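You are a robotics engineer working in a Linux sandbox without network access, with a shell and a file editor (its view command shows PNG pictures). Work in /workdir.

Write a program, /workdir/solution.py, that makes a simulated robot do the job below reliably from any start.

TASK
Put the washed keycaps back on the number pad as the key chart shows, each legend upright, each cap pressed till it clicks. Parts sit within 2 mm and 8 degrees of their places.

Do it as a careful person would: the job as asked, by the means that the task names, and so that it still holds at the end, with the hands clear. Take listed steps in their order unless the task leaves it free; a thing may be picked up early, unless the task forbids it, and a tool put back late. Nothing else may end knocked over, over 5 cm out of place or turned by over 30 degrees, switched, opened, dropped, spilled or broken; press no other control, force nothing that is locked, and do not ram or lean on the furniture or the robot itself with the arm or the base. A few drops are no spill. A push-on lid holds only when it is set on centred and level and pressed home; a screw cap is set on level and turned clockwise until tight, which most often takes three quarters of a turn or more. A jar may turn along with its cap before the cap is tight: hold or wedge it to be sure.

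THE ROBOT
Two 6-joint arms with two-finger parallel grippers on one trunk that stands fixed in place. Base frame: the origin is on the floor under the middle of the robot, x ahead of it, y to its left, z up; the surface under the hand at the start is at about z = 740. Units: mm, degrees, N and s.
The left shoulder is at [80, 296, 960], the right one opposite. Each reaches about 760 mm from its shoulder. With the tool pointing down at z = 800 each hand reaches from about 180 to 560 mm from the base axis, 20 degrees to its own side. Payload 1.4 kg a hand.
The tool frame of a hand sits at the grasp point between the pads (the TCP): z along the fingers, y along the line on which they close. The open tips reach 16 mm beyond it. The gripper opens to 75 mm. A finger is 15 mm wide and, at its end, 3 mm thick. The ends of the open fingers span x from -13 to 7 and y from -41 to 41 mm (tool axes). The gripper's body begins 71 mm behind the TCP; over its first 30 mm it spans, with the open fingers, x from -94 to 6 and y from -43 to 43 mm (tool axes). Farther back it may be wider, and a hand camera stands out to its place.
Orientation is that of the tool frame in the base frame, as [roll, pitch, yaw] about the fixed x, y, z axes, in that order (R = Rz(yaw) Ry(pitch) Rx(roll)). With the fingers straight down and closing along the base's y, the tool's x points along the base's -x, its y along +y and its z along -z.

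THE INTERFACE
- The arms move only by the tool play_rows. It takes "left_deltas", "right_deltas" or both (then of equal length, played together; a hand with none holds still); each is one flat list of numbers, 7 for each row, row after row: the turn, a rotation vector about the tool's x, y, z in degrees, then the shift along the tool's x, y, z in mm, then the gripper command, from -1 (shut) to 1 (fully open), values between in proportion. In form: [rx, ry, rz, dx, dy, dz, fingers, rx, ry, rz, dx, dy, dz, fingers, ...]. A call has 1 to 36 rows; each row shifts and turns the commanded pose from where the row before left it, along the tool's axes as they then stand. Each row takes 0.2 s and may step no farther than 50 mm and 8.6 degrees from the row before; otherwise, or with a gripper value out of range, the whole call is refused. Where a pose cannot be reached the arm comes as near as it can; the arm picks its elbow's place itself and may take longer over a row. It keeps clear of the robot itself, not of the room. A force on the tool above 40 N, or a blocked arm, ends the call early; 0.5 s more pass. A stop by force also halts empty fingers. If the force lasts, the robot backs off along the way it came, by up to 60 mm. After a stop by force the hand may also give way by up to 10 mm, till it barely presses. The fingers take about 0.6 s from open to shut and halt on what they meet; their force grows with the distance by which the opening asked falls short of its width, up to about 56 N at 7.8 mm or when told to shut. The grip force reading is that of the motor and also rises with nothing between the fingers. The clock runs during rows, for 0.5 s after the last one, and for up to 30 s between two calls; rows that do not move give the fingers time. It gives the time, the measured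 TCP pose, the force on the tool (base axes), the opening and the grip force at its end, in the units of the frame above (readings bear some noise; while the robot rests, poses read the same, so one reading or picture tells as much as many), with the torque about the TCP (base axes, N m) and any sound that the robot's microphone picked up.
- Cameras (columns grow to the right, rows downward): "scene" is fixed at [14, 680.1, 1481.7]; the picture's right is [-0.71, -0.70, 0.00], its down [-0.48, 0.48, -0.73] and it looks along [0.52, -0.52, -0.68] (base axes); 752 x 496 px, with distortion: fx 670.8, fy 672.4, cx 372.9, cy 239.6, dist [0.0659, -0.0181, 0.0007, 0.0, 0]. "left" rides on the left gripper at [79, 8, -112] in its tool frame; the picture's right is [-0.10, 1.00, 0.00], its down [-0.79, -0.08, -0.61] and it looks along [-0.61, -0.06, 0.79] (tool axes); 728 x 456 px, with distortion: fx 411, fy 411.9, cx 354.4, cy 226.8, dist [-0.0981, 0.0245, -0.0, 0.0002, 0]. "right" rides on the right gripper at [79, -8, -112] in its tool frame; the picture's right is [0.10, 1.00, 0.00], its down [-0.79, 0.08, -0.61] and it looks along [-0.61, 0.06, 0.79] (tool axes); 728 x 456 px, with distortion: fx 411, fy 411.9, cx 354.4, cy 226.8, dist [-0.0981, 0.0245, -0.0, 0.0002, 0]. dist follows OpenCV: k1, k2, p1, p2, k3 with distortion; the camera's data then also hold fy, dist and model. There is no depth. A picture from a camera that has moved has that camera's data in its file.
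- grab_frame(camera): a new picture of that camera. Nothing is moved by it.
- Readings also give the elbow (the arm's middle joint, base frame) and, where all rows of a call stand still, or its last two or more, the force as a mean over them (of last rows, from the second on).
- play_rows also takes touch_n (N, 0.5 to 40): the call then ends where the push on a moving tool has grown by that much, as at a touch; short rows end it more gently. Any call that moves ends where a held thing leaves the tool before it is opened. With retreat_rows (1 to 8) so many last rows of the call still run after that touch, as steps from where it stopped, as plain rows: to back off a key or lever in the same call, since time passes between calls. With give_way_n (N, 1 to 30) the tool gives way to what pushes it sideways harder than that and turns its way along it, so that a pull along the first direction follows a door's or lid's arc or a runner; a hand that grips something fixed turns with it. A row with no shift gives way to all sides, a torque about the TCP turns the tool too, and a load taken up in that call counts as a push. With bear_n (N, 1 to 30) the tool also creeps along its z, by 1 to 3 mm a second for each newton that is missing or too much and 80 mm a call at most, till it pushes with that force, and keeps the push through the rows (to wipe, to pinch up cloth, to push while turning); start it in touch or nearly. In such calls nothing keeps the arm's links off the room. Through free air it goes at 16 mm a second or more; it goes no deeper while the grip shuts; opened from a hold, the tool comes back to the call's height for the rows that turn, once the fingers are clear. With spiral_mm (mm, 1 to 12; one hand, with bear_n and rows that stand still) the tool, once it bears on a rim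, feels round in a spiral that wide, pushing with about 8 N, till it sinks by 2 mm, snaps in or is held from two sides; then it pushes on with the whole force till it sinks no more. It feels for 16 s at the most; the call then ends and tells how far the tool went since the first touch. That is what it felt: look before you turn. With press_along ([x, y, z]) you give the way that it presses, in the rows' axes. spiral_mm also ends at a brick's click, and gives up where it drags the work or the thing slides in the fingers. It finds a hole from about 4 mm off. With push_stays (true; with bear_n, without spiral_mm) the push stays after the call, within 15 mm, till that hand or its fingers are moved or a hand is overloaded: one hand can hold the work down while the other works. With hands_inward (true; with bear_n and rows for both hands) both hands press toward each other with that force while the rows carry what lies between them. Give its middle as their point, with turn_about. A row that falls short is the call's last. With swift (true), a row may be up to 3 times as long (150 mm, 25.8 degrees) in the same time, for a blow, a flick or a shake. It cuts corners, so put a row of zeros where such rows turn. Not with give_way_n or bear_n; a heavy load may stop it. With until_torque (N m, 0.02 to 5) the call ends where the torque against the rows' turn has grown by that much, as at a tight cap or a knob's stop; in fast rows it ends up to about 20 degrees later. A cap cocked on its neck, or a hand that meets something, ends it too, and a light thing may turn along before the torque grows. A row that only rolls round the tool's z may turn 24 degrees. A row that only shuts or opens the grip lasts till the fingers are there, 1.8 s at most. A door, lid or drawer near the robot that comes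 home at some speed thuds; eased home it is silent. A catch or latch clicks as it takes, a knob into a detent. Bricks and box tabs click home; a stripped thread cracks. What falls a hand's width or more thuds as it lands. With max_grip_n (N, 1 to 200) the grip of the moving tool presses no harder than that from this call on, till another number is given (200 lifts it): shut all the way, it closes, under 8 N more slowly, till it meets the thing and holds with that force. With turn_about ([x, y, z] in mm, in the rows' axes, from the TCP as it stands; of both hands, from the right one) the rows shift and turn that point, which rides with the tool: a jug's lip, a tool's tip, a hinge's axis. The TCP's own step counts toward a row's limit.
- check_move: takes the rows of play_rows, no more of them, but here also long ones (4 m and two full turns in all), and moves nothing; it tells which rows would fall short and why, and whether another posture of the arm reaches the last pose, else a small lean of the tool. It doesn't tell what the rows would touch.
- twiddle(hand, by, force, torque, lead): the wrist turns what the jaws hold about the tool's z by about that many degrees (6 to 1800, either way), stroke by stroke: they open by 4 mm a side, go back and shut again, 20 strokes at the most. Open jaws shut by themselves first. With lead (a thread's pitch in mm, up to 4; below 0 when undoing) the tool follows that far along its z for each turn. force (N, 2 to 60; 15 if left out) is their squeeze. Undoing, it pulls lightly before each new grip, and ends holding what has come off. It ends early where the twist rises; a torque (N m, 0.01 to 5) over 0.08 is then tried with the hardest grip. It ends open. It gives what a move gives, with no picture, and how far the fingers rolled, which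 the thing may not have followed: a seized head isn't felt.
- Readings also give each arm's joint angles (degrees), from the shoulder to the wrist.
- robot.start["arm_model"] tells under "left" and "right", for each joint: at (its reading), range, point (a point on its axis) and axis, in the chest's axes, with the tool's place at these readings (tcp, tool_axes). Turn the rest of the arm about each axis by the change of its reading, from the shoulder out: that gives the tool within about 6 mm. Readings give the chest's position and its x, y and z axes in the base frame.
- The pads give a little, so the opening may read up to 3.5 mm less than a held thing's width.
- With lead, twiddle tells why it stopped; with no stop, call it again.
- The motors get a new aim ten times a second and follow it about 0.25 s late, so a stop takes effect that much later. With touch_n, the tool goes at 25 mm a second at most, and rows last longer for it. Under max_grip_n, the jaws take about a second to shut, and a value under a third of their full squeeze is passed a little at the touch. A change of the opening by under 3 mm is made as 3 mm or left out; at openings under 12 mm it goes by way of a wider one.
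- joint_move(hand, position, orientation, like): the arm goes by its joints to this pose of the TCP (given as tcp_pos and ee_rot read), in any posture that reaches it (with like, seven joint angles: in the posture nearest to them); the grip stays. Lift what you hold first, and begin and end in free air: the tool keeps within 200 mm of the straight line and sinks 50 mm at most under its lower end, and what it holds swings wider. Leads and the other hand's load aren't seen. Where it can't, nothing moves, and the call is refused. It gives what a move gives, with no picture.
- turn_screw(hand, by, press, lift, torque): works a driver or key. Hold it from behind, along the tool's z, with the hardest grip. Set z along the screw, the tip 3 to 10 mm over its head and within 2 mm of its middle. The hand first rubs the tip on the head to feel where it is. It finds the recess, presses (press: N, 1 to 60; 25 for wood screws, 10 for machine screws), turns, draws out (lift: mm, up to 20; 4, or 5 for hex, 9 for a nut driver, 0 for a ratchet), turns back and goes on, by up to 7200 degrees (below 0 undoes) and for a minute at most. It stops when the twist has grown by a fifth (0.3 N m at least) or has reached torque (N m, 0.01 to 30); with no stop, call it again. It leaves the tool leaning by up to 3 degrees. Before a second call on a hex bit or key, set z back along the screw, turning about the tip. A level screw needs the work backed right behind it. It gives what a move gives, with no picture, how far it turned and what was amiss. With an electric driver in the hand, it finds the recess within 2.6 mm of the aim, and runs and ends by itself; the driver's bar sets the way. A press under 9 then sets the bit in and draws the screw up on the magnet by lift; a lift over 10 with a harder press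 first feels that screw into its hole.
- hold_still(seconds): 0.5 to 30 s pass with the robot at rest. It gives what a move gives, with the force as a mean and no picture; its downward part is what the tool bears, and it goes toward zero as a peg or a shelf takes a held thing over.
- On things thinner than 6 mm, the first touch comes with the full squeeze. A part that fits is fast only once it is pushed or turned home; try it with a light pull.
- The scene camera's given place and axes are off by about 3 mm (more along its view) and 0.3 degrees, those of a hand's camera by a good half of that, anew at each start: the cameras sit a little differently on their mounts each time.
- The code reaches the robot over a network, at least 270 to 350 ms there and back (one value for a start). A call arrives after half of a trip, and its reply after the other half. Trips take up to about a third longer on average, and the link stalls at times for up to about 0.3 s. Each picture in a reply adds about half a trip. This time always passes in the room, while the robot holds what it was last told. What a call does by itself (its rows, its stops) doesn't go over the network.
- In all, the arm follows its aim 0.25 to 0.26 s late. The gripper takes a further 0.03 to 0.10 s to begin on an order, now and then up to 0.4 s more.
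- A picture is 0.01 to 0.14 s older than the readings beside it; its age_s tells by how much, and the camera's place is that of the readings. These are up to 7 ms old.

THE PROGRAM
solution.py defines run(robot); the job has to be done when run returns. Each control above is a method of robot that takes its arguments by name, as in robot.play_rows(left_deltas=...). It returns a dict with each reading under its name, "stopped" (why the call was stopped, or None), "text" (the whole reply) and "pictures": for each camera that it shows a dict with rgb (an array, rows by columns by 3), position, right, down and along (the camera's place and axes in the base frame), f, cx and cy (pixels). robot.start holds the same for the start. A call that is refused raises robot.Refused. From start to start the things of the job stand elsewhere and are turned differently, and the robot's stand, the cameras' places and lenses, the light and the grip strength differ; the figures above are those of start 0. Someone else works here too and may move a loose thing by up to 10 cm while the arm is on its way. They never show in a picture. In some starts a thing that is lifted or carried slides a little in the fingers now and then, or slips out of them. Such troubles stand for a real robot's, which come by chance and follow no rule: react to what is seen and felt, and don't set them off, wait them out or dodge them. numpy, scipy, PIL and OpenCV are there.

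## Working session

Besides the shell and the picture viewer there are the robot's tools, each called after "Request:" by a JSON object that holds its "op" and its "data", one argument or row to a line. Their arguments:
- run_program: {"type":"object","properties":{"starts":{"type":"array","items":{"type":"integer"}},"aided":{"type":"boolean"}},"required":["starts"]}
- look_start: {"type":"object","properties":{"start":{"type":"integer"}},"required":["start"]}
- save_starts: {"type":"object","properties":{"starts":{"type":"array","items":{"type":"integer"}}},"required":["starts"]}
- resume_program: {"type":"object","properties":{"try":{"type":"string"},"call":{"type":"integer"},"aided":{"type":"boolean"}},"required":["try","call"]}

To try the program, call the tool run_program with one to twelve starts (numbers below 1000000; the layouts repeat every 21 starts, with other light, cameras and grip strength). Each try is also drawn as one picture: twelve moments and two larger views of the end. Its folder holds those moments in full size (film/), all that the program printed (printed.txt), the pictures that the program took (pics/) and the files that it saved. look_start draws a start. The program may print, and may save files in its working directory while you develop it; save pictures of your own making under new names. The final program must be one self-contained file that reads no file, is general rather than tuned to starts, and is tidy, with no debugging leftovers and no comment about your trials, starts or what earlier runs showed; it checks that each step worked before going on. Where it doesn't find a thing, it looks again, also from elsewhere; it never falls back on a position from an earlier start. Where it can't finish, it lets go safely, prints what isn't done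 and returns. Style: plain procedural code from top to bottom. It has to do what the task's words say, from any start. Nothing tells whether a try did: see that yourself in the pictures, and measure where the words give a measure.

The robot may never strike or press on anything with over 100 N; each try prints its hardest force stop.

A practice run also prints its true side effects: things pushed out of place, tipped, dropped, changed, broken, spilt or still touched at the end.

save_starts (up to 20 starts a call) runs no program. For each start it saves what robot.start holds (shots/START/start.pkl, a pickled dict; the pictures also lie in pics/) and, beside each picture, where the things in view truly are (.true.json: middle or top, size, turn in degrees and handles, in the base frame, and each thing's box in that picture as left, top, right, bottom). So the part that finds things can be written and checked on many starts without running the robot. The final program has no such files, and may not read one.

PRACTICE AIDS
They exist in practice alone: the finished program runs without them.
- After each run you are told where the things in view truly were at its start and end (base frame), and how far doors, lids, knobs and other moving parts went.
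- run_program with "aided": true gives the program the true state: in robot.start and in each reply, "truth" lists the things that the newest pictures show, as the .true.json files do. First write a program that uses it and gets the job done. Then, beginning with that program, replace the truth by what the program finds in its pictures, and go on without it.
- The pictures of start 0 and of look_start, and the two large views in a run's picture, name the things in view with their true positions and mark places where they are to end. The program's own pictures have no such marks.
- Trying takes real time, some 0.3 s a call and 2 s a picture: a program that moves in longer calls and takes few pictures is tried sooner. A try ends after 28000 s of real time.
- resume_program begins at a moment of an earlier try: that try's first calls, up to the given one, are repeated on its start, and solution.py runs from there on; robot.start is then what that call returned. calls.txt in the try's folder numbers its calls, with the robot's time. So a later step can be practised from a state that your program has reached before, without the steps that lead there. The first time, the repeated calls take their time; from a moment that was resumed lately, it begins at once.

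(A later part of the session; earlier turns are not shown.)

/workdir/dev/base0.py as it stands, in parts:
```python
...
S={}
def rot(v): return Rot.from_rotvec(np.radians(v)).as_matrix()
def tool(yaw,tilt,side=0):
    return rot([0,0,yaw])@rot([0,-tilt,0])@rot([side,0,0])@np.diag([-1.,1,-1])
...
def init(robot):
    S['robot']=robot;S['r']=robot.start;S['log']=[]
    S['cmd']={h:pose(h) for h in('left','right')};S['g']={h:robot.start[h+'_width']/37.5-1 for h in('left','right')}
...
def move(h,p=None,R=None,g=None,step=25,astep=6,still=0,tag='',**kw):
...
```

Request:
{"op": "run_program", "data": {
  "starts": [0],
  "aided": true
}}

```text
start 0: the program ran to its end; ended at 20 s after 16 calls; force stops 0; side effects: none; picture: runs/003_start0/film.png
truly, at the start (base frame, mm): num lock keycap middle [635.0, 254.0, 746.0], turned 15.0 degrees; slash keycap middle [377.0, 325.0, 746.0], turned 52.0 degrees; star keycap middle [479.0, 14.0, 746.0], turned -69.0 degrees; minus keycap middle [410.0, 136.0, 746.0], turned -19.0 degrees; digit seven keycap middle [592.0, -151.0, 746.0], turned 129.0 degrees; digit eight keycap middle [533.0, 415.0, 746.0], turned -42.0 degrees; digit nine keycap middle [354.0, 164.0, 746.0], turned 82.0 degrees; plus keycap middle [273.0, 6.0, 746.0], turned 119.0 degrees; digit four keycap middle [642.0, 459.0, 746.0], turned 68.0 degrees; digit five keycap middle [565.0, -191.0, 746.0], turned -156.0 degrees; digit six keycap middle [453.0, 396.0, 746.0], turned -145.0 degrees; digit one keycap middle [352.0, 258.0, 746.0], turned -70.0 degrees; digit two keycap middle [518.0, 38.0, 746.0], turned -160.0 degrees; digit three keycap middle [542.0, 310.0, 746.0], turned -102.0 degrees; enter keycap middle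 [513.0, 242.0, 746.0], turned -4.0 degrees; digit zero keycap middle [399.0, 227.0, 746.0], turned -49.0 degrees
truly, at the end (base frame, mm): num lock keycap middle [635.0, 254.0, 746.0], turned 15.0 degrees; slash keycap middle [377.0, 325.0, 746.0], turned 52.0 degrees; star keycap middle [479.0, 14.0, 746.0], turned -69.0 degrees; minus keycap middle [410.0, 136.0, 746.0], turned -19.0 degrees; digit eight keycap middle [533.0, 415.0, 746.0], turned -42.0 degrees; digit nine keycap middle [354.0, 164.0, 746.0], turned 82.0 degrees; plus keycap middle [273.0, 6.0, 746.0], turned 119.0 degrees; digit four keycap middle [642.0, 459.0, 746.0], turned 68.0 degrees; digit five keycap middle [565.0, -191.0, 746.0], turned -156.0 degrees; digit six keycap middle [453.0, 396.0, 746.0], turned -145.0 degrees; digit one keycap middle [352.0, 258.0, 746.0], turned -70.0 degrees; digit two keycap middle [518.0, 38.0, 746.0], turned -160.0 degrees; digit three keycap middle [542.0, 310.0, 746.0], turned -102.0 degrees; enter keycap middle [513.0, 242.0, 746.0], turned -4.0 degrees; digit zero keycap middle [399.0, 227.0, 746.0], turned -49.0 degrees; decimal point keycap middle [603.0, 10.0, 746.0], turned -142.0 degrees
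 960.0]
chest axes: [[1.0, 0.0, 0.0], [0.0, 1.0, 0.0], [0.0, 0.0, 1.0]]
{'stopped': None, 'text': 'every row is in reach', 'every row is in reach': '', 'truth': [{'name': 'num lock keycap', 'centre': [635.0, 254.0, 746.0], 'size': [18.0, 18.0, 12.0], 'yaw': 15.0, 'tilt': 0, 'foot_top_z': [740.0, 752.0]}, {'name': 'slash keycap', 'centre': [377.0, 325.0, 746.0], 'size': [18.0, 18.0, 12.0], 'yaw': 52.0, 'tilt': 0, 'foot_top_z': [740.0, 752.0]}, {'name': 'star keycap', 'centre': [479.0, 14.0, 746.0], 'size': [18.0, 18.0, 12.0], 'yaw': -69.0, 'tilt': 0, 'foot_top_z': [740.0, 752.0]}, {'name': 'minus keycap', 'centre': [410.0, 136.0, 746.0], 'size': [18.0, 18.0, 12.0], 'yaw': -19.0, 'tilt': 0, 'foot_top_z': [740.0, 752.0]}, {'name': 'digit eight keycap', 'centre': [533.0, 415.0, 746.0], 'size': [18.0, 18.0, 12.0], 'yaw': -42.0, 'tilt': 0, 'foot_top_z': [740.0, 752.0]}, {'name': 'digit nine keycap', 'centre': [354.0, 164.0, 746.0], 'size': [18.0, 18.0, 12.0], 'yaw': 82.0, 'tilt': 0, 'foot_top_z': [740.0, 752.0]}, {'name': 'plus keycap', 'centre': [273.0, 6.0, 746.0], 'size': [18.0, 37.0, 12.0], 'yaw': 119.0, 'tilt': 0, 'foot_top_z': [740.0, 752.0]}, {'name': 'digit four keycap', 'centre': [642.0, 459.0, 746.0], 'size': [18.0, 18.0, 12.0], 'yaw': 68.0, 'tilt': 0, 'foot_top_z': [740.0, 752.0]}, {'name': 'digit five keycap', 'centre': [565.0, -191.0, 746.0], 'size': [18.0, 18.0, 12.0], 'yaw': -156.0, 'tilt': 0, 'foot_top_z': [740.0, 752.0]}, {'name': 'digit six keycap', 'centre': [453.0, 396.0, 746.0], 'size': [18.0, 18.0, 12.0], 'yaw': -145.0, 'tilt': 0, 'foot_top_z': [740.0, 752.0]}, {'name': 'digit one keycap', 'centre': [352.0, 258.0, 746.0], 'size': [18.0, 18.0, 12.0], 'yaw': -70.0, 'tilt': 0, 'foot_top_z': [740.0, 752.0]}, {'name': 'digit two keycap', 'centre': [518.0, 38.0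, 746.0], 'size': [18.0, 18.0, 12.0], 'yaw': -160.0, 'tilt': 0, 'foot_top_z': [740.0, 752.0]}, {'name': 'digit three keycap', 'centre': [542.0, 310.0, 746.0], 'size': [18.0, 18.0, 12.0], 'yaw': -102.0, 'tilt': 0, 'foot_top_z': [740.0, 752.0]}, {'name': 'enter keycap', 'centre': [513.0, 242.0, 746.0], 'size': [18.0, 37.0, 12.0], 'yaw': -4.0, 'tilt': 0, 'foot_top_z': [740.0, 752.0]}, {'name': 'digit zero keycap', 'centre': [399.0, 227.0, 746.0], 'size': [37.0, 18.0, 12.0], 'yaw': -49.0, 'tilt': 0, 'foot_top_z': [740.0, 752.0]}, {'name': 'decimal point keycap', 'centre': [603.0, 10.0, 746.0], 'size': [18.0, 18.0, 12.0], 'yaw': -142.0, 'tilt': 0, 'foot_top_z': [740.0, 752.0]}], 'pictures': {}}
```

```bash
cd /workdir; ls -R runs/003_start0 | head -70; cut -c1-420 runs/003_start0/printed.txt; cat runs/003_start0/calls.txt | cut -c1-200
```

```text
runs/003_start0:
a1.pkl
a1.png
a2.pkl
a2.png
a3.pkl
a3.png
a4.pkl
a4.png
a5.pkl
a5.png
calls.txt
film
film.png
pics
printed.txt
s3.pkl
s3.png
solution.py

runs/003_start0/film:
00_0s.png
01_0s.png
02_5s.png
03_5s.png
04_5s.png
05_11s.png
06_11s.png
07_17s.png
08_17s.png
09_17s.png
10_20s.png
11_20s.png

runs/003_start0/pics:
000_left.json
000_left.png
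000_right.json
000_right.png
000_scene.json
000_scene.png
002_left.json
002_left.png
008_left.json
008_left.png
010_left.json
010_left.png
011_scene.json
011_scene.png
013_left.json
013_left.png
016_right.json
016_right.png
['Refused', 'start']
[{'name': 'num lock keycap', 'centre': [635.0, 254.0, 746.0], 'size': [18.0, 18.0, 12.0], 'yaw': 15.0, 'tilt': 0, 'foot_top_z': [740.0, 752.0]}, {'name': 'slash keycap', 'centre': [377.0, 325.0, 746.0], 'size': [18.0, 18.0, 12.0], 'yaw': 52.0, 'tilt': 0, 'foot_top_z': [740.0, 752.0]}, {'name': 'star keycap', 'centre': [479.0, 14.0, 746.0], 'size': [18.0, 18.0, 12.0], 'yaw': -69.0, 'tilt': 0, 'foot_top_z': [740.0, 752
 1.4s t 2.5 p [427.4 145.8 863.5] err [-2.6  5.8  3.5] [ 0.2 -0.  -0.5] F [-7.1, 3.9, -0.4] w 75.0 0.1 q [20.7, 41.2, 0.0, 75.2, 63.7, 90.2, 20.2] None [] {}
time_s: 2.5
left_tcp_pos: [427.4, 145.8, 863.5]
left_ee_rot: [179.8, 0.0, 179.5]
left_force: [-7.1, 3.9, -0.4]
left_moment: [0.05, 0.03, -0.05]
left_width: 75.0
left_finger_force: 0.1
left_joint angles: [20.7, 41.2, 0.0, 75.2, 63.7, 90.2, 20.2]
left_elbow: [240.9, 232.0, 1158.8]
right_tcp_pos: [265.4, -65.9, 998.3]
right_ee_rot: [-179.7, 0.4, -179.4]
right_force: [-0.8, 0.0, 0.2]
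right_moment: [-0.01, 0.0, -0.02]
right_width: 75.0
right_finger_force: 0.2
right_joint angles: [43.5, 15.6, 0.0, 82.6, 81.8, 90.5, 42.9]
right_elbow: [126.0, -237.2, 1214.1]
left joints allow a turn about the tool's z of: [140.0, -100.0]
chest position: [0.1, 0.1, 960.0]
chest axes: [[1.0, 0.0, 0.0], [0.0, 1.0, 0.0], [0.0, 0.0, 1.0]]
dict_keys(['stopped', 'text', 'time_s', 'left_tcp_pos', 'left_ee_rot', 'left_force', 'left_moment', 'left_width', 'left_finger_force', 'left_joint angles', 'left_elbow', 'right_tcp_pos', 'right_ee_rot', 'right_force', 'right_moment', 'right_width', 'right_finger_force', 'right_joint angles', 'right_elbow', "left joints allow a turn about the tool's z of", 'chest position', 'chest axes', 'truth', 'pictures'])
grab left 1.2s
taken
dict_keys(['stopped', 'text', 'taken', 'truth', 'pictures'])
zero 0.6s t 4.1 p [427.9 145.3 863.8] err [-2.1  5.3  3.8] [ 0.1 -0.1 -0.4] F [-6.9, 4.5, -1.4] w 75.0 0.1 q [20.7, 41.2, 0.0, 75.1, 63.7, 90.2, 20.3] None [] {}
zero 0.7s t 5.2 p [428.1 145.2 863.7] err [-1.9  5.2  3.7] [ 0.1 -0.1 -0.4] F [-8.1, 4.8, -1.7] w 75.0 0.0 q [20.7, 41.2, 0.0, 75.1, 63.7, 90.2, 20.3] None [] {}
zero 1.4s t 6.4 p [428.2 145.1 863.7] err [-1.8  5.1  3.7] [ 0.1 -0.1 -0.4] F [-6.7, 4.5, -1.2] w 75.0 0.0 q [20.7, 41.2, 0.0, 75.0, 63.7, 90.2, 20.3] None [] {}
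 1.0s t 8.1 p [494.1 137.4 835.9] err [-5.9 -2.6  5.9] [-0.59  0.8   0.1 ] F [-9.7, 3.3, -0.8] w 75.0 0.2 q [19.6, 49.5, 0.0, 65.9, 55.7, 92.6, 19.6] None [] {}
grab left 1.3s
[{'name': 'num lock keycap', 'centre': [635.0, 254.0, 746.0], 'size': [18.0, 18.0, 12.0], 'yaw': 15.0, 'tilt': 0, 'foot_top_z': [740.0, 752.0]}, {'name': 'slash keycap', 'centre': [377.0, 325.0, 746.0], 'size': [18.0, 18.0, 12.0], 'yaw': 52.0, 'tilt': 0, 'foot_top_z': [740.0, 752.0]}, {'name': 'star keycap', 'centre': [479.0, 14.0, 746.0], 'size': [18.0, 18.0, 12.0], 'yaw': -69.0, 'tilt': 0, 'foot_top_z': [740.0, 752
 0.9s t 9.8 p [536.5 135.2 812. ] err [-3.5 -4.8 12. ] [-0.75  0.7  -0.07] F [-0.6, -0.8, 1.2] w 18.5 0.1 q [19.3, 51.1, 0.0, 69.2, 41.2, 95.5, 18.5] None [] {}
grab left 1.2s
grab scene 1.2s
 2.2s t 14.3 p [520.1  99.3 827.9] err [ 0.1 -0.7 -2.1] [ 0.76 -0.82 -1.92] F [5.6, -2.2, 0.5] w 74.8 0.1 q [15.7, 61.9, 0.0, 47.6, 71.0, 81.0, 83.6] None [] {}
grab left 1.2s
 1.7s t 17.3 p [360.2 -62.  857.1] err [-39.8  -2.   57.1] [  0.55  -2.9  -11.02] F [-7.3, -5.7, -0.8] w 75.0 0.0 q [37.4, 46.2, 0.0, 69.7, 71.5, 90.1, 8.5] None [] {}
grab right 1.5s
time_s: 19.2
left_tcp_pos: [520.3, 98.4, 828.2]
left_ee_rot: [-179.6, -9.3, -111.0]
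left_force: [5.3, -2.1, -0.2]
left_mean force: [5.5, -1.88, 0.51]
left_moment: [0.07, 0.0, -0.04]
left_width: 74.8
left_finger_force: 0.1
left_joint angles: [15.6, 61.9, 0.0, 47.6, 71.0, 80.7, 84.6]
left_elbow: [303.0, 231.9, 1084.0]
right_tcp_pos: [360.7, -62.1, 857.3]
right_ee_rot: [-178.9, -7.2, -150.8]
right_force: [-6.1, -4.7, -0.2]
right_mean force: [-6.59, -3.86, -0.29]
right_moment: [-0.06, 0.0, 0.01]
right_width: 75.0
right_finger_force: 0.1
right_joint angles: [37.4, 46.2, 0.0, 69.7, 71.5, 90.1, 8.1]
right_elbow: [227.1, -172.2, 1143.1]
chest position: [0.1, 0.1, 960.0]
chest axes: [[1.0, 0.0, 0.0], [0.0, 1.0, 0.0], [0.0, 0.0, 1.0]]
{'stopped': None, 'text': 'every row is in reach', 'every row is in reach': '', 'truth': [{'name': 'num lock keycap', 'centre': [635.0, 254.0, 746.0], 'size': [18.0, 18.0, 12.0], 'yaw': 15.0, 'tilt': 0, 'foot_top_z': [740.0, 752.0]}, {'name': 'slash keycap', 'centre': [377.0, 325.0, 746.0], 'size': [18.0, 18.0, 12.0], 'yaw': 52.0, 'tilt': 0, 'foot_top_z': [740.0, 752.0]}, {'name': 'star keycap', 'centre': [479.0, 14.
1 2.5 s play_rows
2 2.8 s grab_frame
3 4.1 s play_rows
4 5.2 s play_rows
5 6.4 s play_rows
6 8.1 s play_rows
7 8.4 s grab_frame
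8 9.8 s play_rows
9 10.2 s grab_frame
10 10.7 s grab_frame
11 14.3 s play_rows
12 14.7 s grab_frame
13 17.3 s play_rows
14 17.6 s grab_frame
15 19.2 s hold_still
16 19.6 s check_move
```

View /workdir/runs/003_start0/film.png

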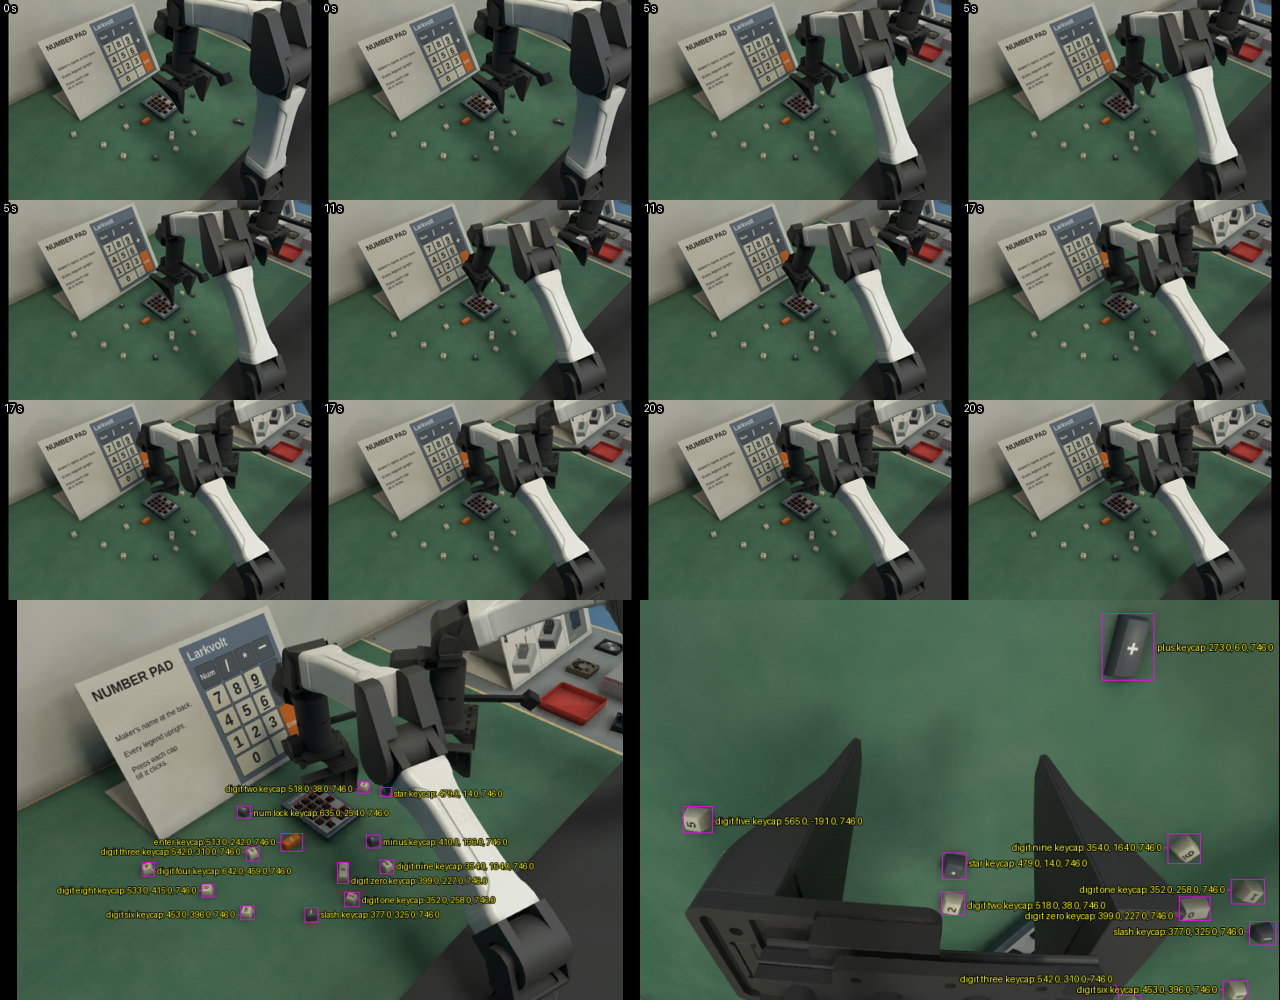

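```bash
cd /workdir; cat > dev/mont.py <<'E'
import sys,cv2,numpy as np
out,cols,sc=sys.argv[1],int(sys.argv[2]),float(sys.argv[3])
ims=[]
for f in sys.argv[4:]:
    if ':' in f:
        f,b=f.split(':');x0,y0,x1,y1=map(int,b.split(','));im=cv2.imread(f)[y0:y1,x0:x1]
    else: im=cv2.imread(f)
    im=cv2.resize(im,None,fx=sc,fy=sc,interpolation=cv2.INTER_CUBIC if sc>1 else cv2.INTER_AREA)
    cv2.putText(im,f.split('/')[-1][:-4],(3,14),0,.5,(0,255,255),1)
    ims.append(im)
H=max(i.shape[0] for i in ims);W=max(i.shape[1] for i in ims)
ims=[np.pad(i,((0,H-i.shape[0]),(0,W-i.shape[1]),(0,0))) for i in ims]
while len(ims)%cols: ims.append(ims[0]*0)
cv2.imwrite(out,np.vstack([np.hstack(ims[i:i+cols]) for i in range(0,len(ims),cols)]))
E
cd runs/003_start0; python3 ../../dev/mont.py ../../dev/v.png 2 1.2 a1.png a2.png a3.png a4.png
```

```text
(no output)
```

View /workdir/dev/v.png

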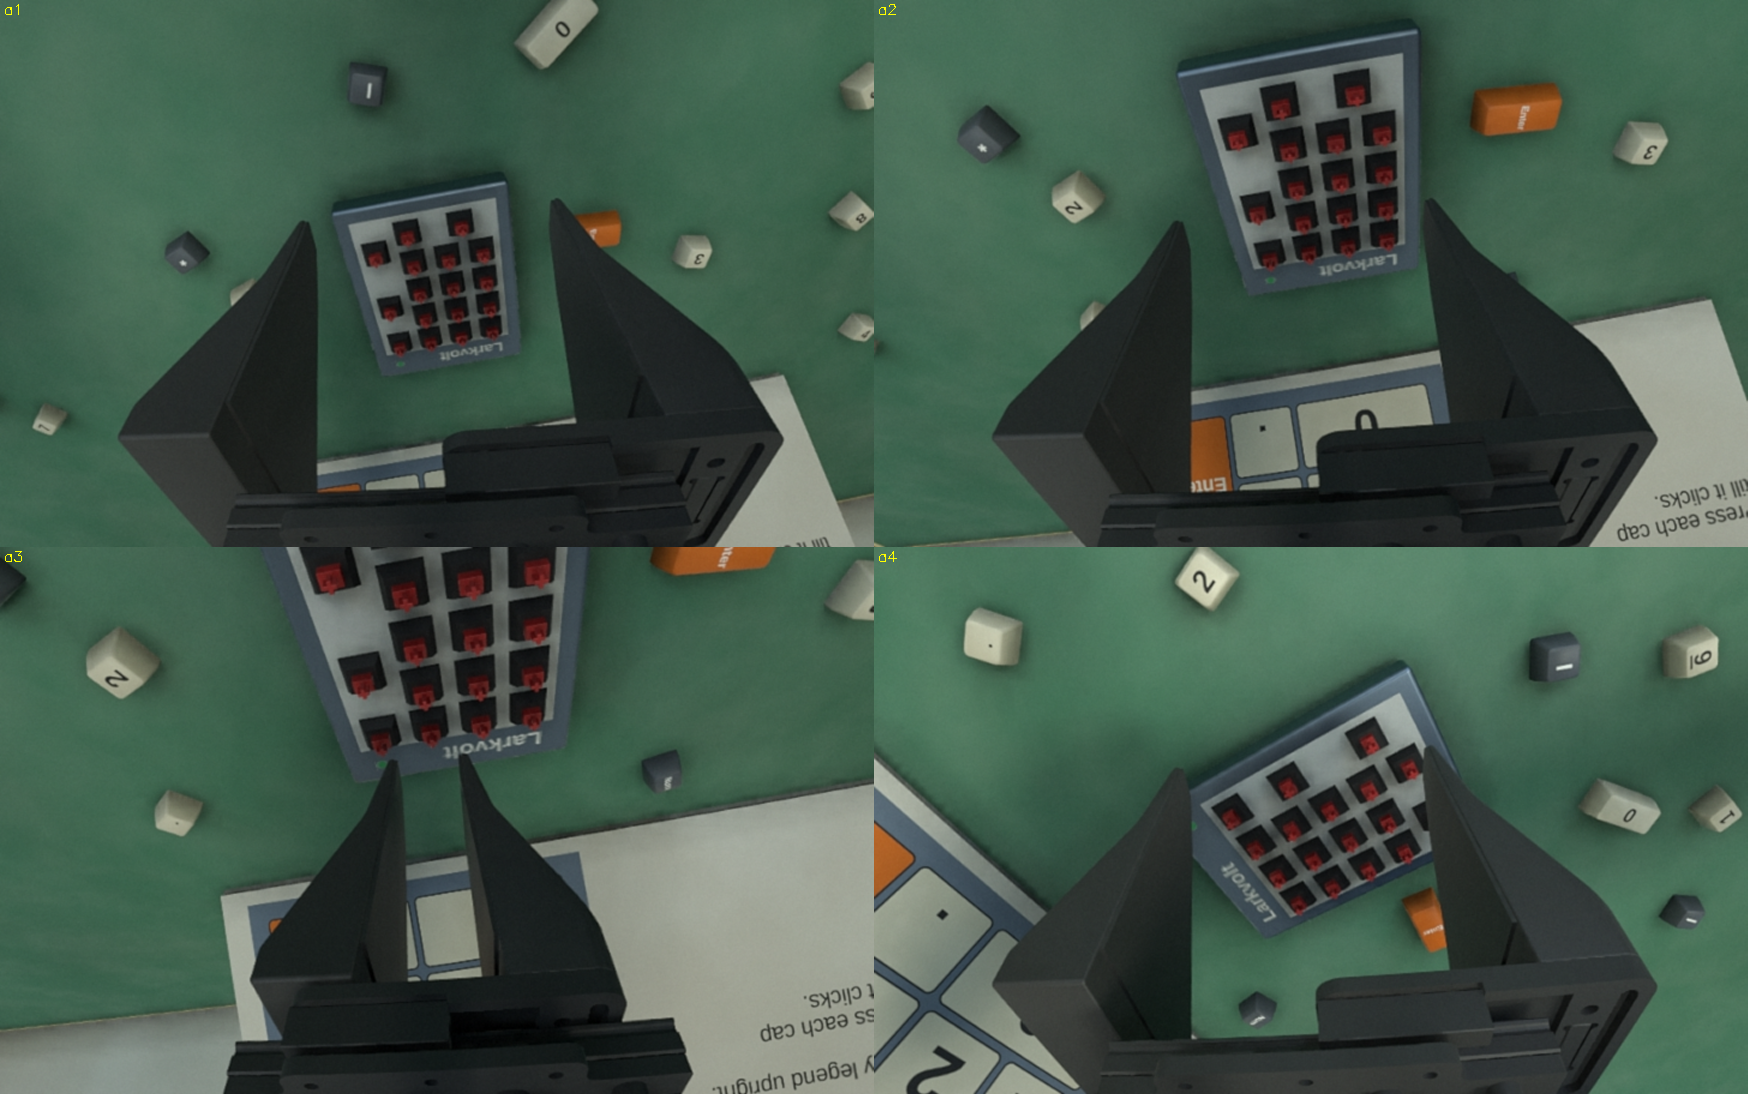

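```bash
cd /workdir/runs/003_start0; python3 ../../dev/mont.py ../../dev/v.png 2 3.5 a3.png:215,0,495,215 a4.png:240,85,520,335 a3.png:20,40,300,250 a4.png:480,40,728,260
```

```text
(no output)
```

View /workdir/dev/v.png

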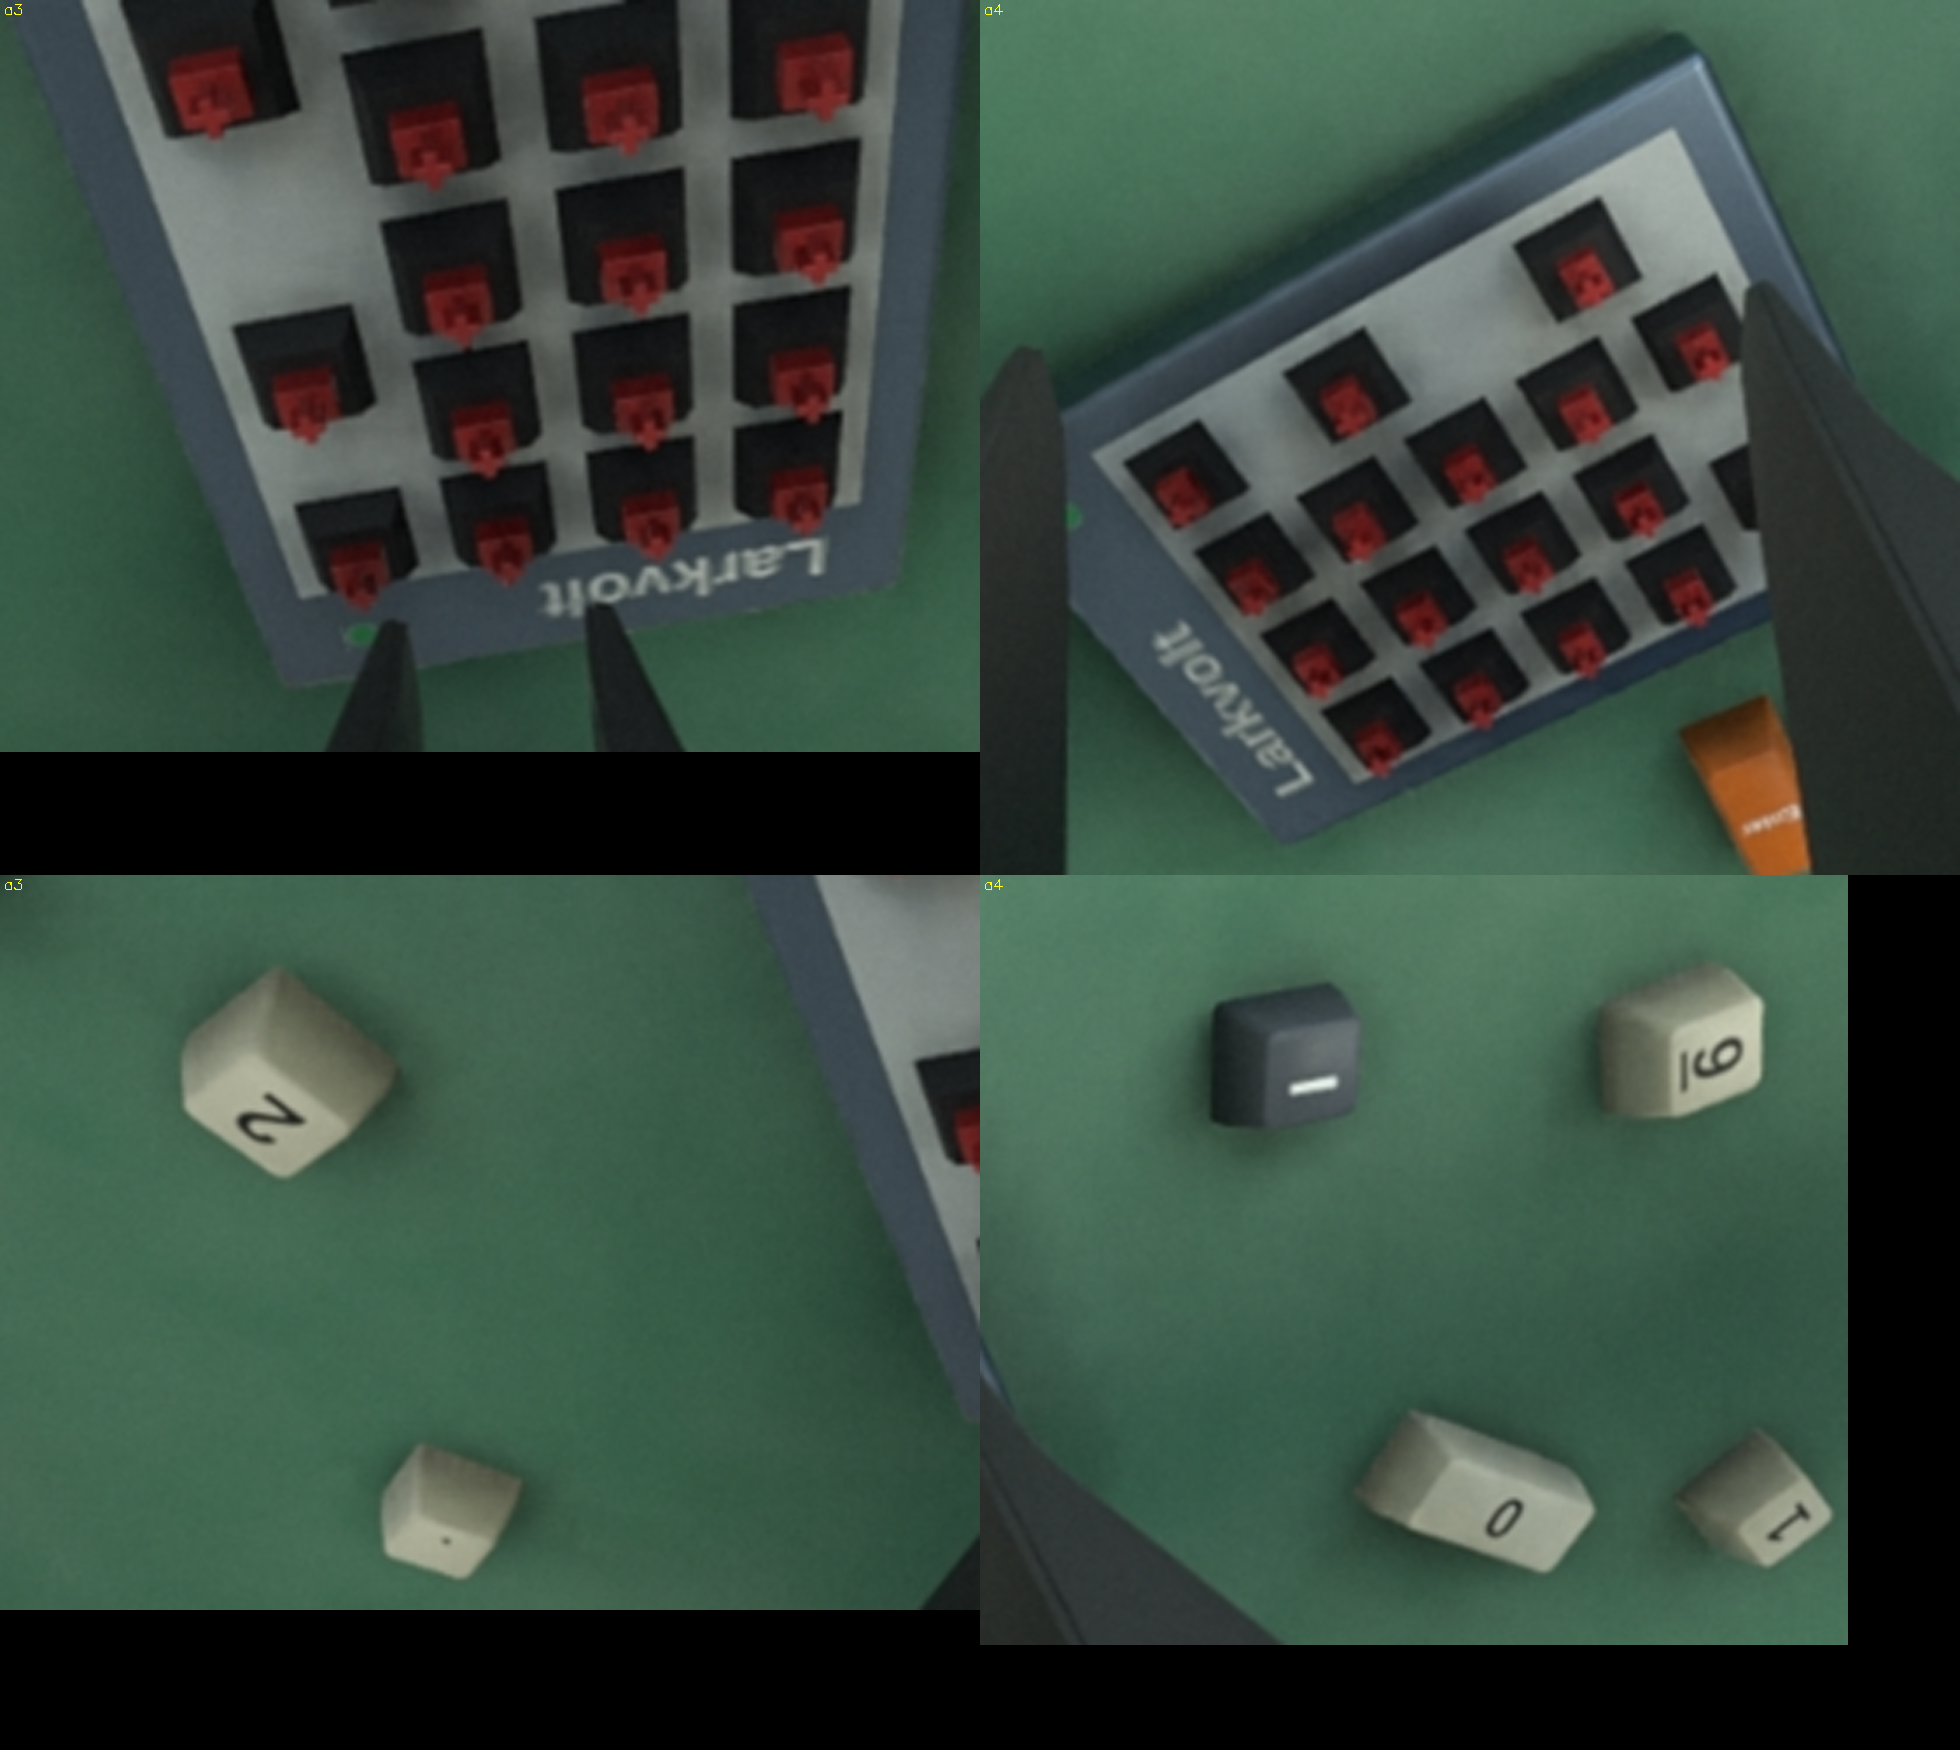

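```bash
cd /workdir; cat > dev/g0.py <<'E'
import pickle,numpy as np,cv2
from scipy.spatial.transform import Rotation as Rot
from scipy.optimize import least_squares
from scipy.ndimage import map_coordinates
np.set_printoptions(precision=2,suppress=True,linewidth=200)
def load(f):
    r,rd=pickle.load(open(f,'rb'));p=list(r['pictures'].values())[0];return p,rd
def camT(p):
    T=np.eye(4);R=np.array([p['right'],p['down'],p['along']]).T;u,s,v=np.linalg.svd(R);T[:3,:3]=u@v;T[:3,3]=p['position'];return T
def proj(p,X):
    x=X[...,0]/X[...,2];y=X[...,1]/X[...,2];r=x*x+y*y;k1,k2,p1,p2,k3=p['dist'];k=1+r*(k1+r*(k2+r*k3))
    return np.stack([p['f']*(x*k+2*p1*x*y+p2*(r+2*x*x))+p['cx'],p['fy']*(y*k+p1*(r+2*y*y)+2*p2*x*y)+p['cy']],-1)
def T6(v):
    T=np.eye(4);T[:3,:3]=Rot.from_rotvec(v[:3],degrees=True).as_matrix();T[:3,3]=v[3:];return T
def v6(T): return np.r_[Rot.from_matrix(T[:3,:3]).as_rotvec(degrees=True),T[:3,3]]
def ap(T,X): return np.asarray(X)@T[:3,:3].T+T[:3,3]
inv=np.linalg.inv
P=19.05
KEYS={'num':(2,1.5),'/':(2,.5),'*':(2,-.5),'-':(2,-1.5),'7':(1,1.5),'8':(1,.5),'9':(1,-.5),'+':(.5,-1.5),'4':(0,1.5),'5':(0,.5),'6':(0,-.5),'1':(-1,1.5),'2':(-1,.5),'3':(-1,-.5),'enter':(-1.5,-1.5),'0':(-2,1),'.':(-2,-.5)}
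KP=np.array(list(KEYS.values()))*P
def reds(p):
    im=p['rgb'].astype(float);m=(im[...,0]>1.8*im[...,1])&(im[...,0]>50)&(im[...,1]<im[...,2]*1.5+3)
    n,l,st,c=cv2.connectedComponentsWithStats(m.astype('u1'));return c[1:][st[1:,4]>15]
def padinit(p,g=(540,138),z=24):
    c=reds(p);C=camT(p)
    K=np.array([[p['f'],0,p['cx']],[0,p['fy'],p['cy']],[0,0,1]])
    u=cv2.undistortPoints(c[:,None],K,p['dist'])[:,0];d=np.c_[u,np.ones(len(u))]@C[:3,:3].T
    W=(C[:3,3]+d*((740+z-C[2,3])/d[:,2])[:,None])[:,:2]
    best=None
    for i in range(len(W)):
      for k in KP:
        for a in range(-12,13,3):
          for s in (.92,1,1.08):
            R=Rot.from_euler('z',a,degrees=True).as_matrix()[:2,:2]*s
            Q=(KP-k)@R.T+W[i];D=np.linalg.norm(W[:,None]-Q[None],axis=2);sc=np.minimum(D.min(1),7).sum()
            if best is None or sc<best[0]:best=(sc,D.argmin(1),D.min(1)<7,W[i]-R@k,a)
    _,j,ok,o,a=best
    T0=inv(C)@T6([0,0,a,*o,740])
    X=np.c_[KP[j[ok]],np.full(ok.sum(),z)]
    r=least_squares(lambda v:(proj(p,ap(T0@T6(v),X))-c[ok]).ravel(),np.zeros(6),loss='soft_l1')
    return T0@T6(r.x),np.abs(r.fun).mean()
def frustum(cx,cy,a0,b0,a1,b1,z0,z1):
    s=np.array([[1,1],[-1,1],[-1,-1],[1,-1]])
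    return np.r_[np.c_[s*[a0,b0]+[cx,cy],[z0]*4],np.c_[s*[a1,b1]+[cx,cy],[z1]*4]]
ED=[(0,1),(1,2),(2,3),(3,0),(4,5),(5,6),(6,7),(7,4),(0,4),(1,5),(2,6),(3,7)]
FA=[(0,1,5),(1,2,6),(2,3,7),(3,0,4),(4,5,6),(0,2,1)]
def planes(V):
    n=np.array([np.cross(V[b]-V[a],V[c]-V[a]) for a,b,c in FA]);n/=np.linalg.norm(n,axis=1)[:,None]
    return n,np.array([n[i]@V[f[0]] for i,f in enumerate(FA)])
def visible(X,eye,solids,eps=0.05):
    ok=np.ones(len(X),bool)
    for V in solids:
        n,d=planes(V);a=X@n.T-d+eps;b=(eye-X)@n.T
        with np.errstate(all='ignore'): t=-a/b
        lo=np.where(b<0,t,0).max(1).clip(0);hi=np.where(b>0,t,1).min(1)
        ok&=~(lo<hi)
    return ok
def draw(p,T,solids,sc=4,box=None):
    im=cv2.resize(p['rgb'][:,:,::-1],None,fx=sc,fy=sc,interpolation=cv2.INTER_CUBIC)
    t=np.linspace(0,1,25)[:,None]
    X=np.vstack([V[a]+(V[b]-V[a])*t for V in solids for a,b in ED]);X=X[visible(X,inv(T)[:3,3],solids)]
    u=((proj(p,ap(T,X))+.5)*sc-.5).round().astype(int)
    for a in u: cv2.circle(im,tuple(a),0,(0,255,255),-1)
    if box is None:
        lo=(u.min(0)-20).clip(0);hi=u.max(0)+20;return im[lo[1]:hi[1],lo[0]:hi[0]]
    return im[box[1]*sc:box[3]*sc,box[0]*sc:box[2]*sc]
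E
cat > dev/g1.py <<'E'
from g0 import *
D='runs/003_start0/'
pics=[load(D+f'a{i}.pkl')[0] for i in (1,2,3,4)]
Ts=[]
for p in pics:
    T,e=padinit(p);print(e,v6(camT(p)@T));Ts.append(T)
def a4(x,y): return [(x-980+.5)/3.5-.5+240,(y+.5)/3.5-.5+85]
def a3(x,y): return [(x+.5)/3.5-.5+215,(y+.5)/3.5-.5]
def tri(obs):
    r=least_squares(lambda X:np.concatenate([proj(pics[i],ap(Ts[i],X))-u for i,u in obs]),[0,0,15.]);return r.x,np.abs(r.fun).max()
print('plate BR',tri([(3,a4(1092,455)),(2,a3(300,598))]))
print('plate BL',tri([(3,a4(1355,782)),(2,a3(860,502))]))
print('plate FR',tri([(3,a4(1675,128)),(1,[(1200-874)/1.2,91/1.2])]))
print('case BL',tri([(3,a4(1285,842)),(2,a3(900,585))]))
print('case FR',tri([(3,a4(1698,60)),(1,[(1180-874)/1.2,76/1.2])]))
print('plus FR',tri([(3,a4(1365,328)),(2,a3(233,325))]),KP[7])
print('plus BR',tri([(3,a4(1283,374)),(2,a3(262,425))]))
print('minus FR',tri([(3,a4(1200,421)),(2,a3(295,502))]),KP[3])
print('minus cross',tri([(3,a4(1180,512)),(2,a3(362,597))]))
print('plus cross',tri([(3,a4(1351,419)),(2,a3(311,430))]))
E
PYTHONPATH=dev python3 dev/g1.py
```

```text
Traceback (most recent call last):
  File "/workdir/dev/g1.py", line 1, in <module>
    from g0 import *
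  File "/workdir/dev/g0.py", line 1, in <module>
    import pickle,numpy as np,cv2
ModuleNotFoundError: No module named 'cv2'
```

```bash
cd /workdir; python3 dev/g1.py
```

```text
0.17675175233541338 [ -3.59  -2.42   3.52 527.56 139.18 740.35]
0.15523992556487004 [ -4.43  -2.83   3.19 531.36 139.9  739.29]
0.18063467287859833 [ -5.16  -2.79   2.49 531.25 139.29 740.25]
0.1088494979166672 [ -4.08  -2.3    3.86 527.48 144.21 738.49]
plate BR (array([ 48.26, -38.57,  16.58]), np.float64(0.26547815480469694))
plate BL (array([48.62, 39.21, 16.23]), np.float64(0.08387219883002217))
plate FR (array([-48.41, -38.62,  18.04]), np.float64(0.5576172982304826))
case BL (array([67.91, 46.48, 15.12]), np.float64(0.9851698115090244))
case FR (array([-55.03, -44.73,  16.33]), np.float64(0.930146718464016))
plus FR (array([  2.43, -34.97,  16.97]), np.float64(0.27092796874501346)) [  9.53 -28.58]
plus BR (array([ 16.18, -35.35,  18.13]), np.float64(0.06863001953442449))
minus FR (array([ 31.1 , -34.83,  16.34]), np.float64(0.6578606586335809)) [ 38.1  -28.58]
minus cross (array([ 38.24, -28.34,  27.78]), np.float64(0.023641514405056796))
plus cross (array([  9.39, -28.22,  28.43]), np.float64(0.9091957395393422))
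```

```bash
cd /workdir; cat >> dev/base0.py <<'E'
J=[0,1,3,4,5,6]
def fk(h,q):
    m=S['robot'].start['arm_model'][h];R=np.eye(3);t=np.zeros(3);jac=[]
    for k,i in enumerate(J):
        a=np.array(m['axis'][i]);a=a/np.linalg.norm(a);p=np.array(m['point'][i])
        jac.append((R@p+t,R@a));r=rot(a*(q[k]-m['at'][i]));t=t+R@(p-r@p);R=R@r
    P=R@np.array(m['tcp'])+t;u,s,v=np.linalg.svd(R@np.array(m['tool_axes']).T)
    Jm=np.array([np.r_[np.radians(np.cross(a,P-p)),a] for p,a in jac]).T
    return P+[0,0,960],u@v,Jm
def joints(h): return np.array(S['r'][h+'_joint angles'])[J]
def ik(h,p,R,q=None):
    q=joints(h) if q is None else q
    for i in range(60):
        P,Q,Jm=fk(h,q);e=np.r_[p-P,Rot.from_matrix(R@Q.T).as_rotvec(degrees=True)]
        dq=np.linalg.solve(Jm.T@Jm+1e-3*np.eye(6),Jm.T@e);q=q+dq*min(1,10/abs(dq).max())
        if abs(dq).max()<1e-4:break
    return q
def moveq(h,q,**kw):
    p,R,_=fk(h,q);return move(h,p,R,**kw)
def rec(h,pic=True,tag=''):
    d={'r':{k:v for k,v in S['r'].items() if k not in('pictures','truth')},'cmd':S['cmd'][h],'tag':tag,'h':h}
    if pic:
        g=S['robot'].grab_frame(camera=h if pic is True else pic);d['pic']=list(g['pictures'].values())[0];d['truth']=g.get('truth')
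    S['log'].append(d);return d
def dump(): pickle.dump((S['robot'].start['arm_model'],S['log']),open('log.pkl','wb'))
E
cat dev/base0.py > solution.py; cat >> solution.py <<'E'
def run(robot):
    init(robot);h='left'
    move('right',[250,-350,950])
    move(h,[500,140,840],tool(0,8));rec(h)
    q0=ik(h,*S['cmd'][h])
    for a in list(np.arange(.25,2.1,.25))+list(np.arange(1.75,-2.1,-.25))+list(np.arange(-1.75,.1,.25)):
        moveq(h,q0+a*np.array([1,1,1,1.5,1.5,1.5]),still=1);rec(h,tag='ramp')
    for p,y,t in [([480,120,830],30,0),([500,170,830],-30,5),([490,190,840],-60,0),([520,100,830],70,-10),([530,140,805],0,25),([520,100,805],20,25),([520,170,805],-20,25),([470,140,800],0,25),([470,140,800],0,35),([440,140,800],0,0),([400,140,900],0,0),([450,140,900],0,-15),([480,100,870],90,-15)]:
        move(h,p,tool(y,t),still=1);rec(h,tag='view')
    move(h,[350,50,850],tool(0,0))
    for g in (1,.5,0,-.4,-.6,-1):
        move(h,g=g,still=5);rec(h,tag='fing')
    move(h,[350,50,850],tool(0,0),g=-.4)
    move('right',[340,-130,900],tool(80,25));rec('right',tag='side')
    move('right',[340,-110,880],tool(80,35));rec('right',tag='side')
    dump()
E
```

```text
(no output)
```

Request:
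{"op": "run_program", "data": {
  "starts": [0]
}}

```text
start 0: the program ran to its end; ended at 132 s after 111 calls; force stops 0; side effects: none; picture: runs/004_start0/film.png
truly, at the start (base frame, mm): num lock keycap middle [635.0, 254.0, 746.0], turned 15.0 degrees; slash keycap middle [377.0, 325.0, 746.0], turned 52.0 degrees; star keycap middle [479.0, 14.0, 746.0], turned -69.0 degrees; minus keycap middle [410.0, 136.0, 746.0], turned -19.0 degrees; digit seven keycap middle [592.0, -151.0, 746.0], turned 129.0 degrees; digit eight keycap middle [533.0, 415.0, 746.0], turned -42.0 degrees; digit nine keycap middle [354.0, 164.0, 746.0], turned 82.0 degrees; plus keycap middle [273.0, 6.0, 746.0], turned 119.0 degrees; digit four keycap middle [642.0, 459.0, 746.0], turned 68.0 degrees; digit five keycap middle [565.0, -191.0, 746.0], turned -156.0 degrees; digit six keycap middle [453.0, 396.0, 746.0], turned -145.0 degrees; digit one keycap middle [352.0, 258.0, 746.0], turned -70.0 degrees; digit two keycap middle [518.0, 38.0, 746.0], turned -160.0 degrees; digit three keycap middle [542.0, 310.0, 746.0], turned -102.0 degrees; enter keycap middle [513.0, 242.0, 746.0], turned -4.0 degrees; digit zero keycap middle [399.0, 227.0, 746.0], turned -49.0 degrees
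truly, at the end (base frame, mm): num lock keycap middle [635.0, 254.0, 746.0], turned 15.0 degrees; slash keycap middle [377.0, 325.0, 746.0], turned 52.0 degrees; star keycap middle [479.0, 14.0, 746.0], turned -69.0 degrees; minus keycap middle [410.0, 136.0, 746.0], turned -19.0 degrees; digit seven keycap middle [592.0, -151.0, 746.0], turned 129.0 degrees; digit eight keycap middle [533.0, 415.0, 746.0], turned -42.0 degrees; digit nine keycap middle [354.0, 164.0, 746.0], turned 82.0 degrees; plus keycap middle [273.0, 6.0, 746.0], turned 119.0 degrees; digit four keycap middle [642.0, 459.0, 746.0], turned 68.0 degrees; digit five keycap middle [565.0, -191.0, 746.0], turned -156.0 degrees; digit six keycap middle [453.0, 396.0, 746.0], turned -145.0 degrees; digit one keycap middle [352.0, 258.0, 746.0], turned -70.0 degrees; digit two keycap middle [518.0, 38.0, 746.0], turned -160.0 degrees; digit three keycap middle [542.0, 310.0, 746.0], turned -102.0 degrees; enter keycap middle [513.0, 242.0, 746.0], turned -4.0 degrees; digit zero keycap middle [399.0, 227.0, 746.0], turned -49.0 degrees
20.4, 98.5, 19.8] None [] {}
 1.4s t 91.8 p [465.8 142.7 790.5] err [-4.2  2.7 -9.5] [ 0.   2.3 -0.1] F [5.5, -2.1, -2.8] w 75.0 0.1 q [24.0, 31.8, 0.0, 113.2, 4.5, 102.7, 20.5] None [] {}
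 2.3s t 94.6 p [440.7 137.5 805.2] err [ 0.7 -2.5  5.2] [-0.  -1.3 -0.3] F [-8.7, 2.6, 1.2] w 75.0 0.1 q [21.1, 47.6, 0.0, 77.5, 53.7, 90.4, 20.8] None [] {}
 2.3s t 97.2 p [404.6 142.7 893.8] err [ 4.6  2.7 -6.2] [ 0.3  0.2 -0.1] F [7.0, -1.9, -0.1] w 75.0 0.1 q [22.1, 35.1, 0.0, 78.2, 67.0, 90.2, 22.0] None [] {}
 1.3s t 99.2 p [449.  134.7 896.5] err [-1.  -5.3 -3.5] [ -1.46 -10.3    0.46] F [-10.9, 3.7, -2.6] w 75.0 0.1 q [19.8, 51.8, 0.0, 49.9, 82.2, 87.0, 19.9] None [] {}
 3.3s t 103.8 p [465.3 103.8 863.9] err [-14.7   3.8  -6.1] [ 0.15 -3.77 -0.4 ] F [8.7, -1.2, -1.3] w 75.0 0.1 q [15.7, 33.8, 0.0, 91.6, 47.0, 76.7, 105.6] None [] {}
 3.4s t 108.3 p [335.1  50.5 834.3] err [-14.9   0.5 -15.7] [ 0.05 -3.4   1.6 ] F [5.5, -4.1, -1.2] w 75.0 0.0 q [38.8, 33.1, 0.0, 95.1, 49.2, 92.2, 40.3] None [] {}
 1.8s t 110.3 p [336.1  51.7 834.2] err [-13.9   1.7 -15.8] [ 0.33 -3.6   0.91] F [5.9, -3.4, -1.0] w 75.0 0.0 q [38.8, 33.0, 0.0, 95.1, 49.2, 92.6, 39.7] None [] {}
 1.8s t 113.3 p [336.7  51.7 834.4] err [-13.3   1.7 -15.6] [ 0.43 -4.    0.91] F [6.4, -4.6, -1.6] w 56.1 0.0 q [38.9, 32.9, 0.0, 95.2, 49.0, 92.9, 39.7] None [] {}
 1.8s t 116.1 p [336.4  52.  834.3] err [-13.6   2.  -15.7] [ 0.42 -4.    0.61] F [3.3, -2.7, -1.7] w 38.0 0.1 q [38.9, 32.9, 0.0, 95.3, 49.0, 92.9, 39.4] None [] {}
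 2.3s t 118.8 p [336.7  51.7 834.3] err [-13.3   1.7 -15.7] [ 0.32 -4.1   0.61] F [5.8, -4.5, -1.8] w 23.1 0.0 q [38.9, 32.9, 0.0, 95.4, 48.8, 92.9, 39.4] None [] {}
 1.6s t 121.4 p [336.3  51.8 834.2] err [-13.7   1.8 -15.8] [ 0.42 -4.1   0.61] F [3.4, -2.7, -1.9] w 14.9 0.1 q [38.9, 32.9, 0.0, 95.4, 48.9, 92.9, 39.4] None [] {}
 1.6s t 124.1 p [336.2  51.8 834.4] err [-13.8   1.8 -15.6] [ 0.42 -4.1   0.61] F [2.0, -2.2, -1.9] w 0.0 43.3 q [38.9, 32.8, 0.0, 95.4, 48.9, 92.9, 39.4] None [] {}
 1.0s t 125.9 p [336.2  51.7 834.5] err [-13.8   1.7 -15.5] [ 0.42 -4.1   0.61] F [3.4, -2.0, -2.0] w 22.1 0.1 q [38.9, 32.8, 0.0, 95.4, 48.9, 92.9, 39.4] None [] {}
 2.7s t 129.6 p [ 334.5 -138.6  898.2] err [-5.5 -8.6 -1.8] [-1.12  1.06 -1.93] F [-4.9, -1.9, -0.4] w 75.0 0.0 q [26.4, 5.7, 0.0, 117.3, 42.5, 71.1, -49.1] None [] {}
 1.0s t 131.4 p [ 337.5 -115.6  880.7] err [-2.5 -5.6  0.7] [-2.25  0.48 -0.04] F [1.5, 0.6, 1.6] w 75.0 0.1 q [26.2, 5.7, 0.0, 123.7, 29.9, 64.1, -48.9] None [] {}
```

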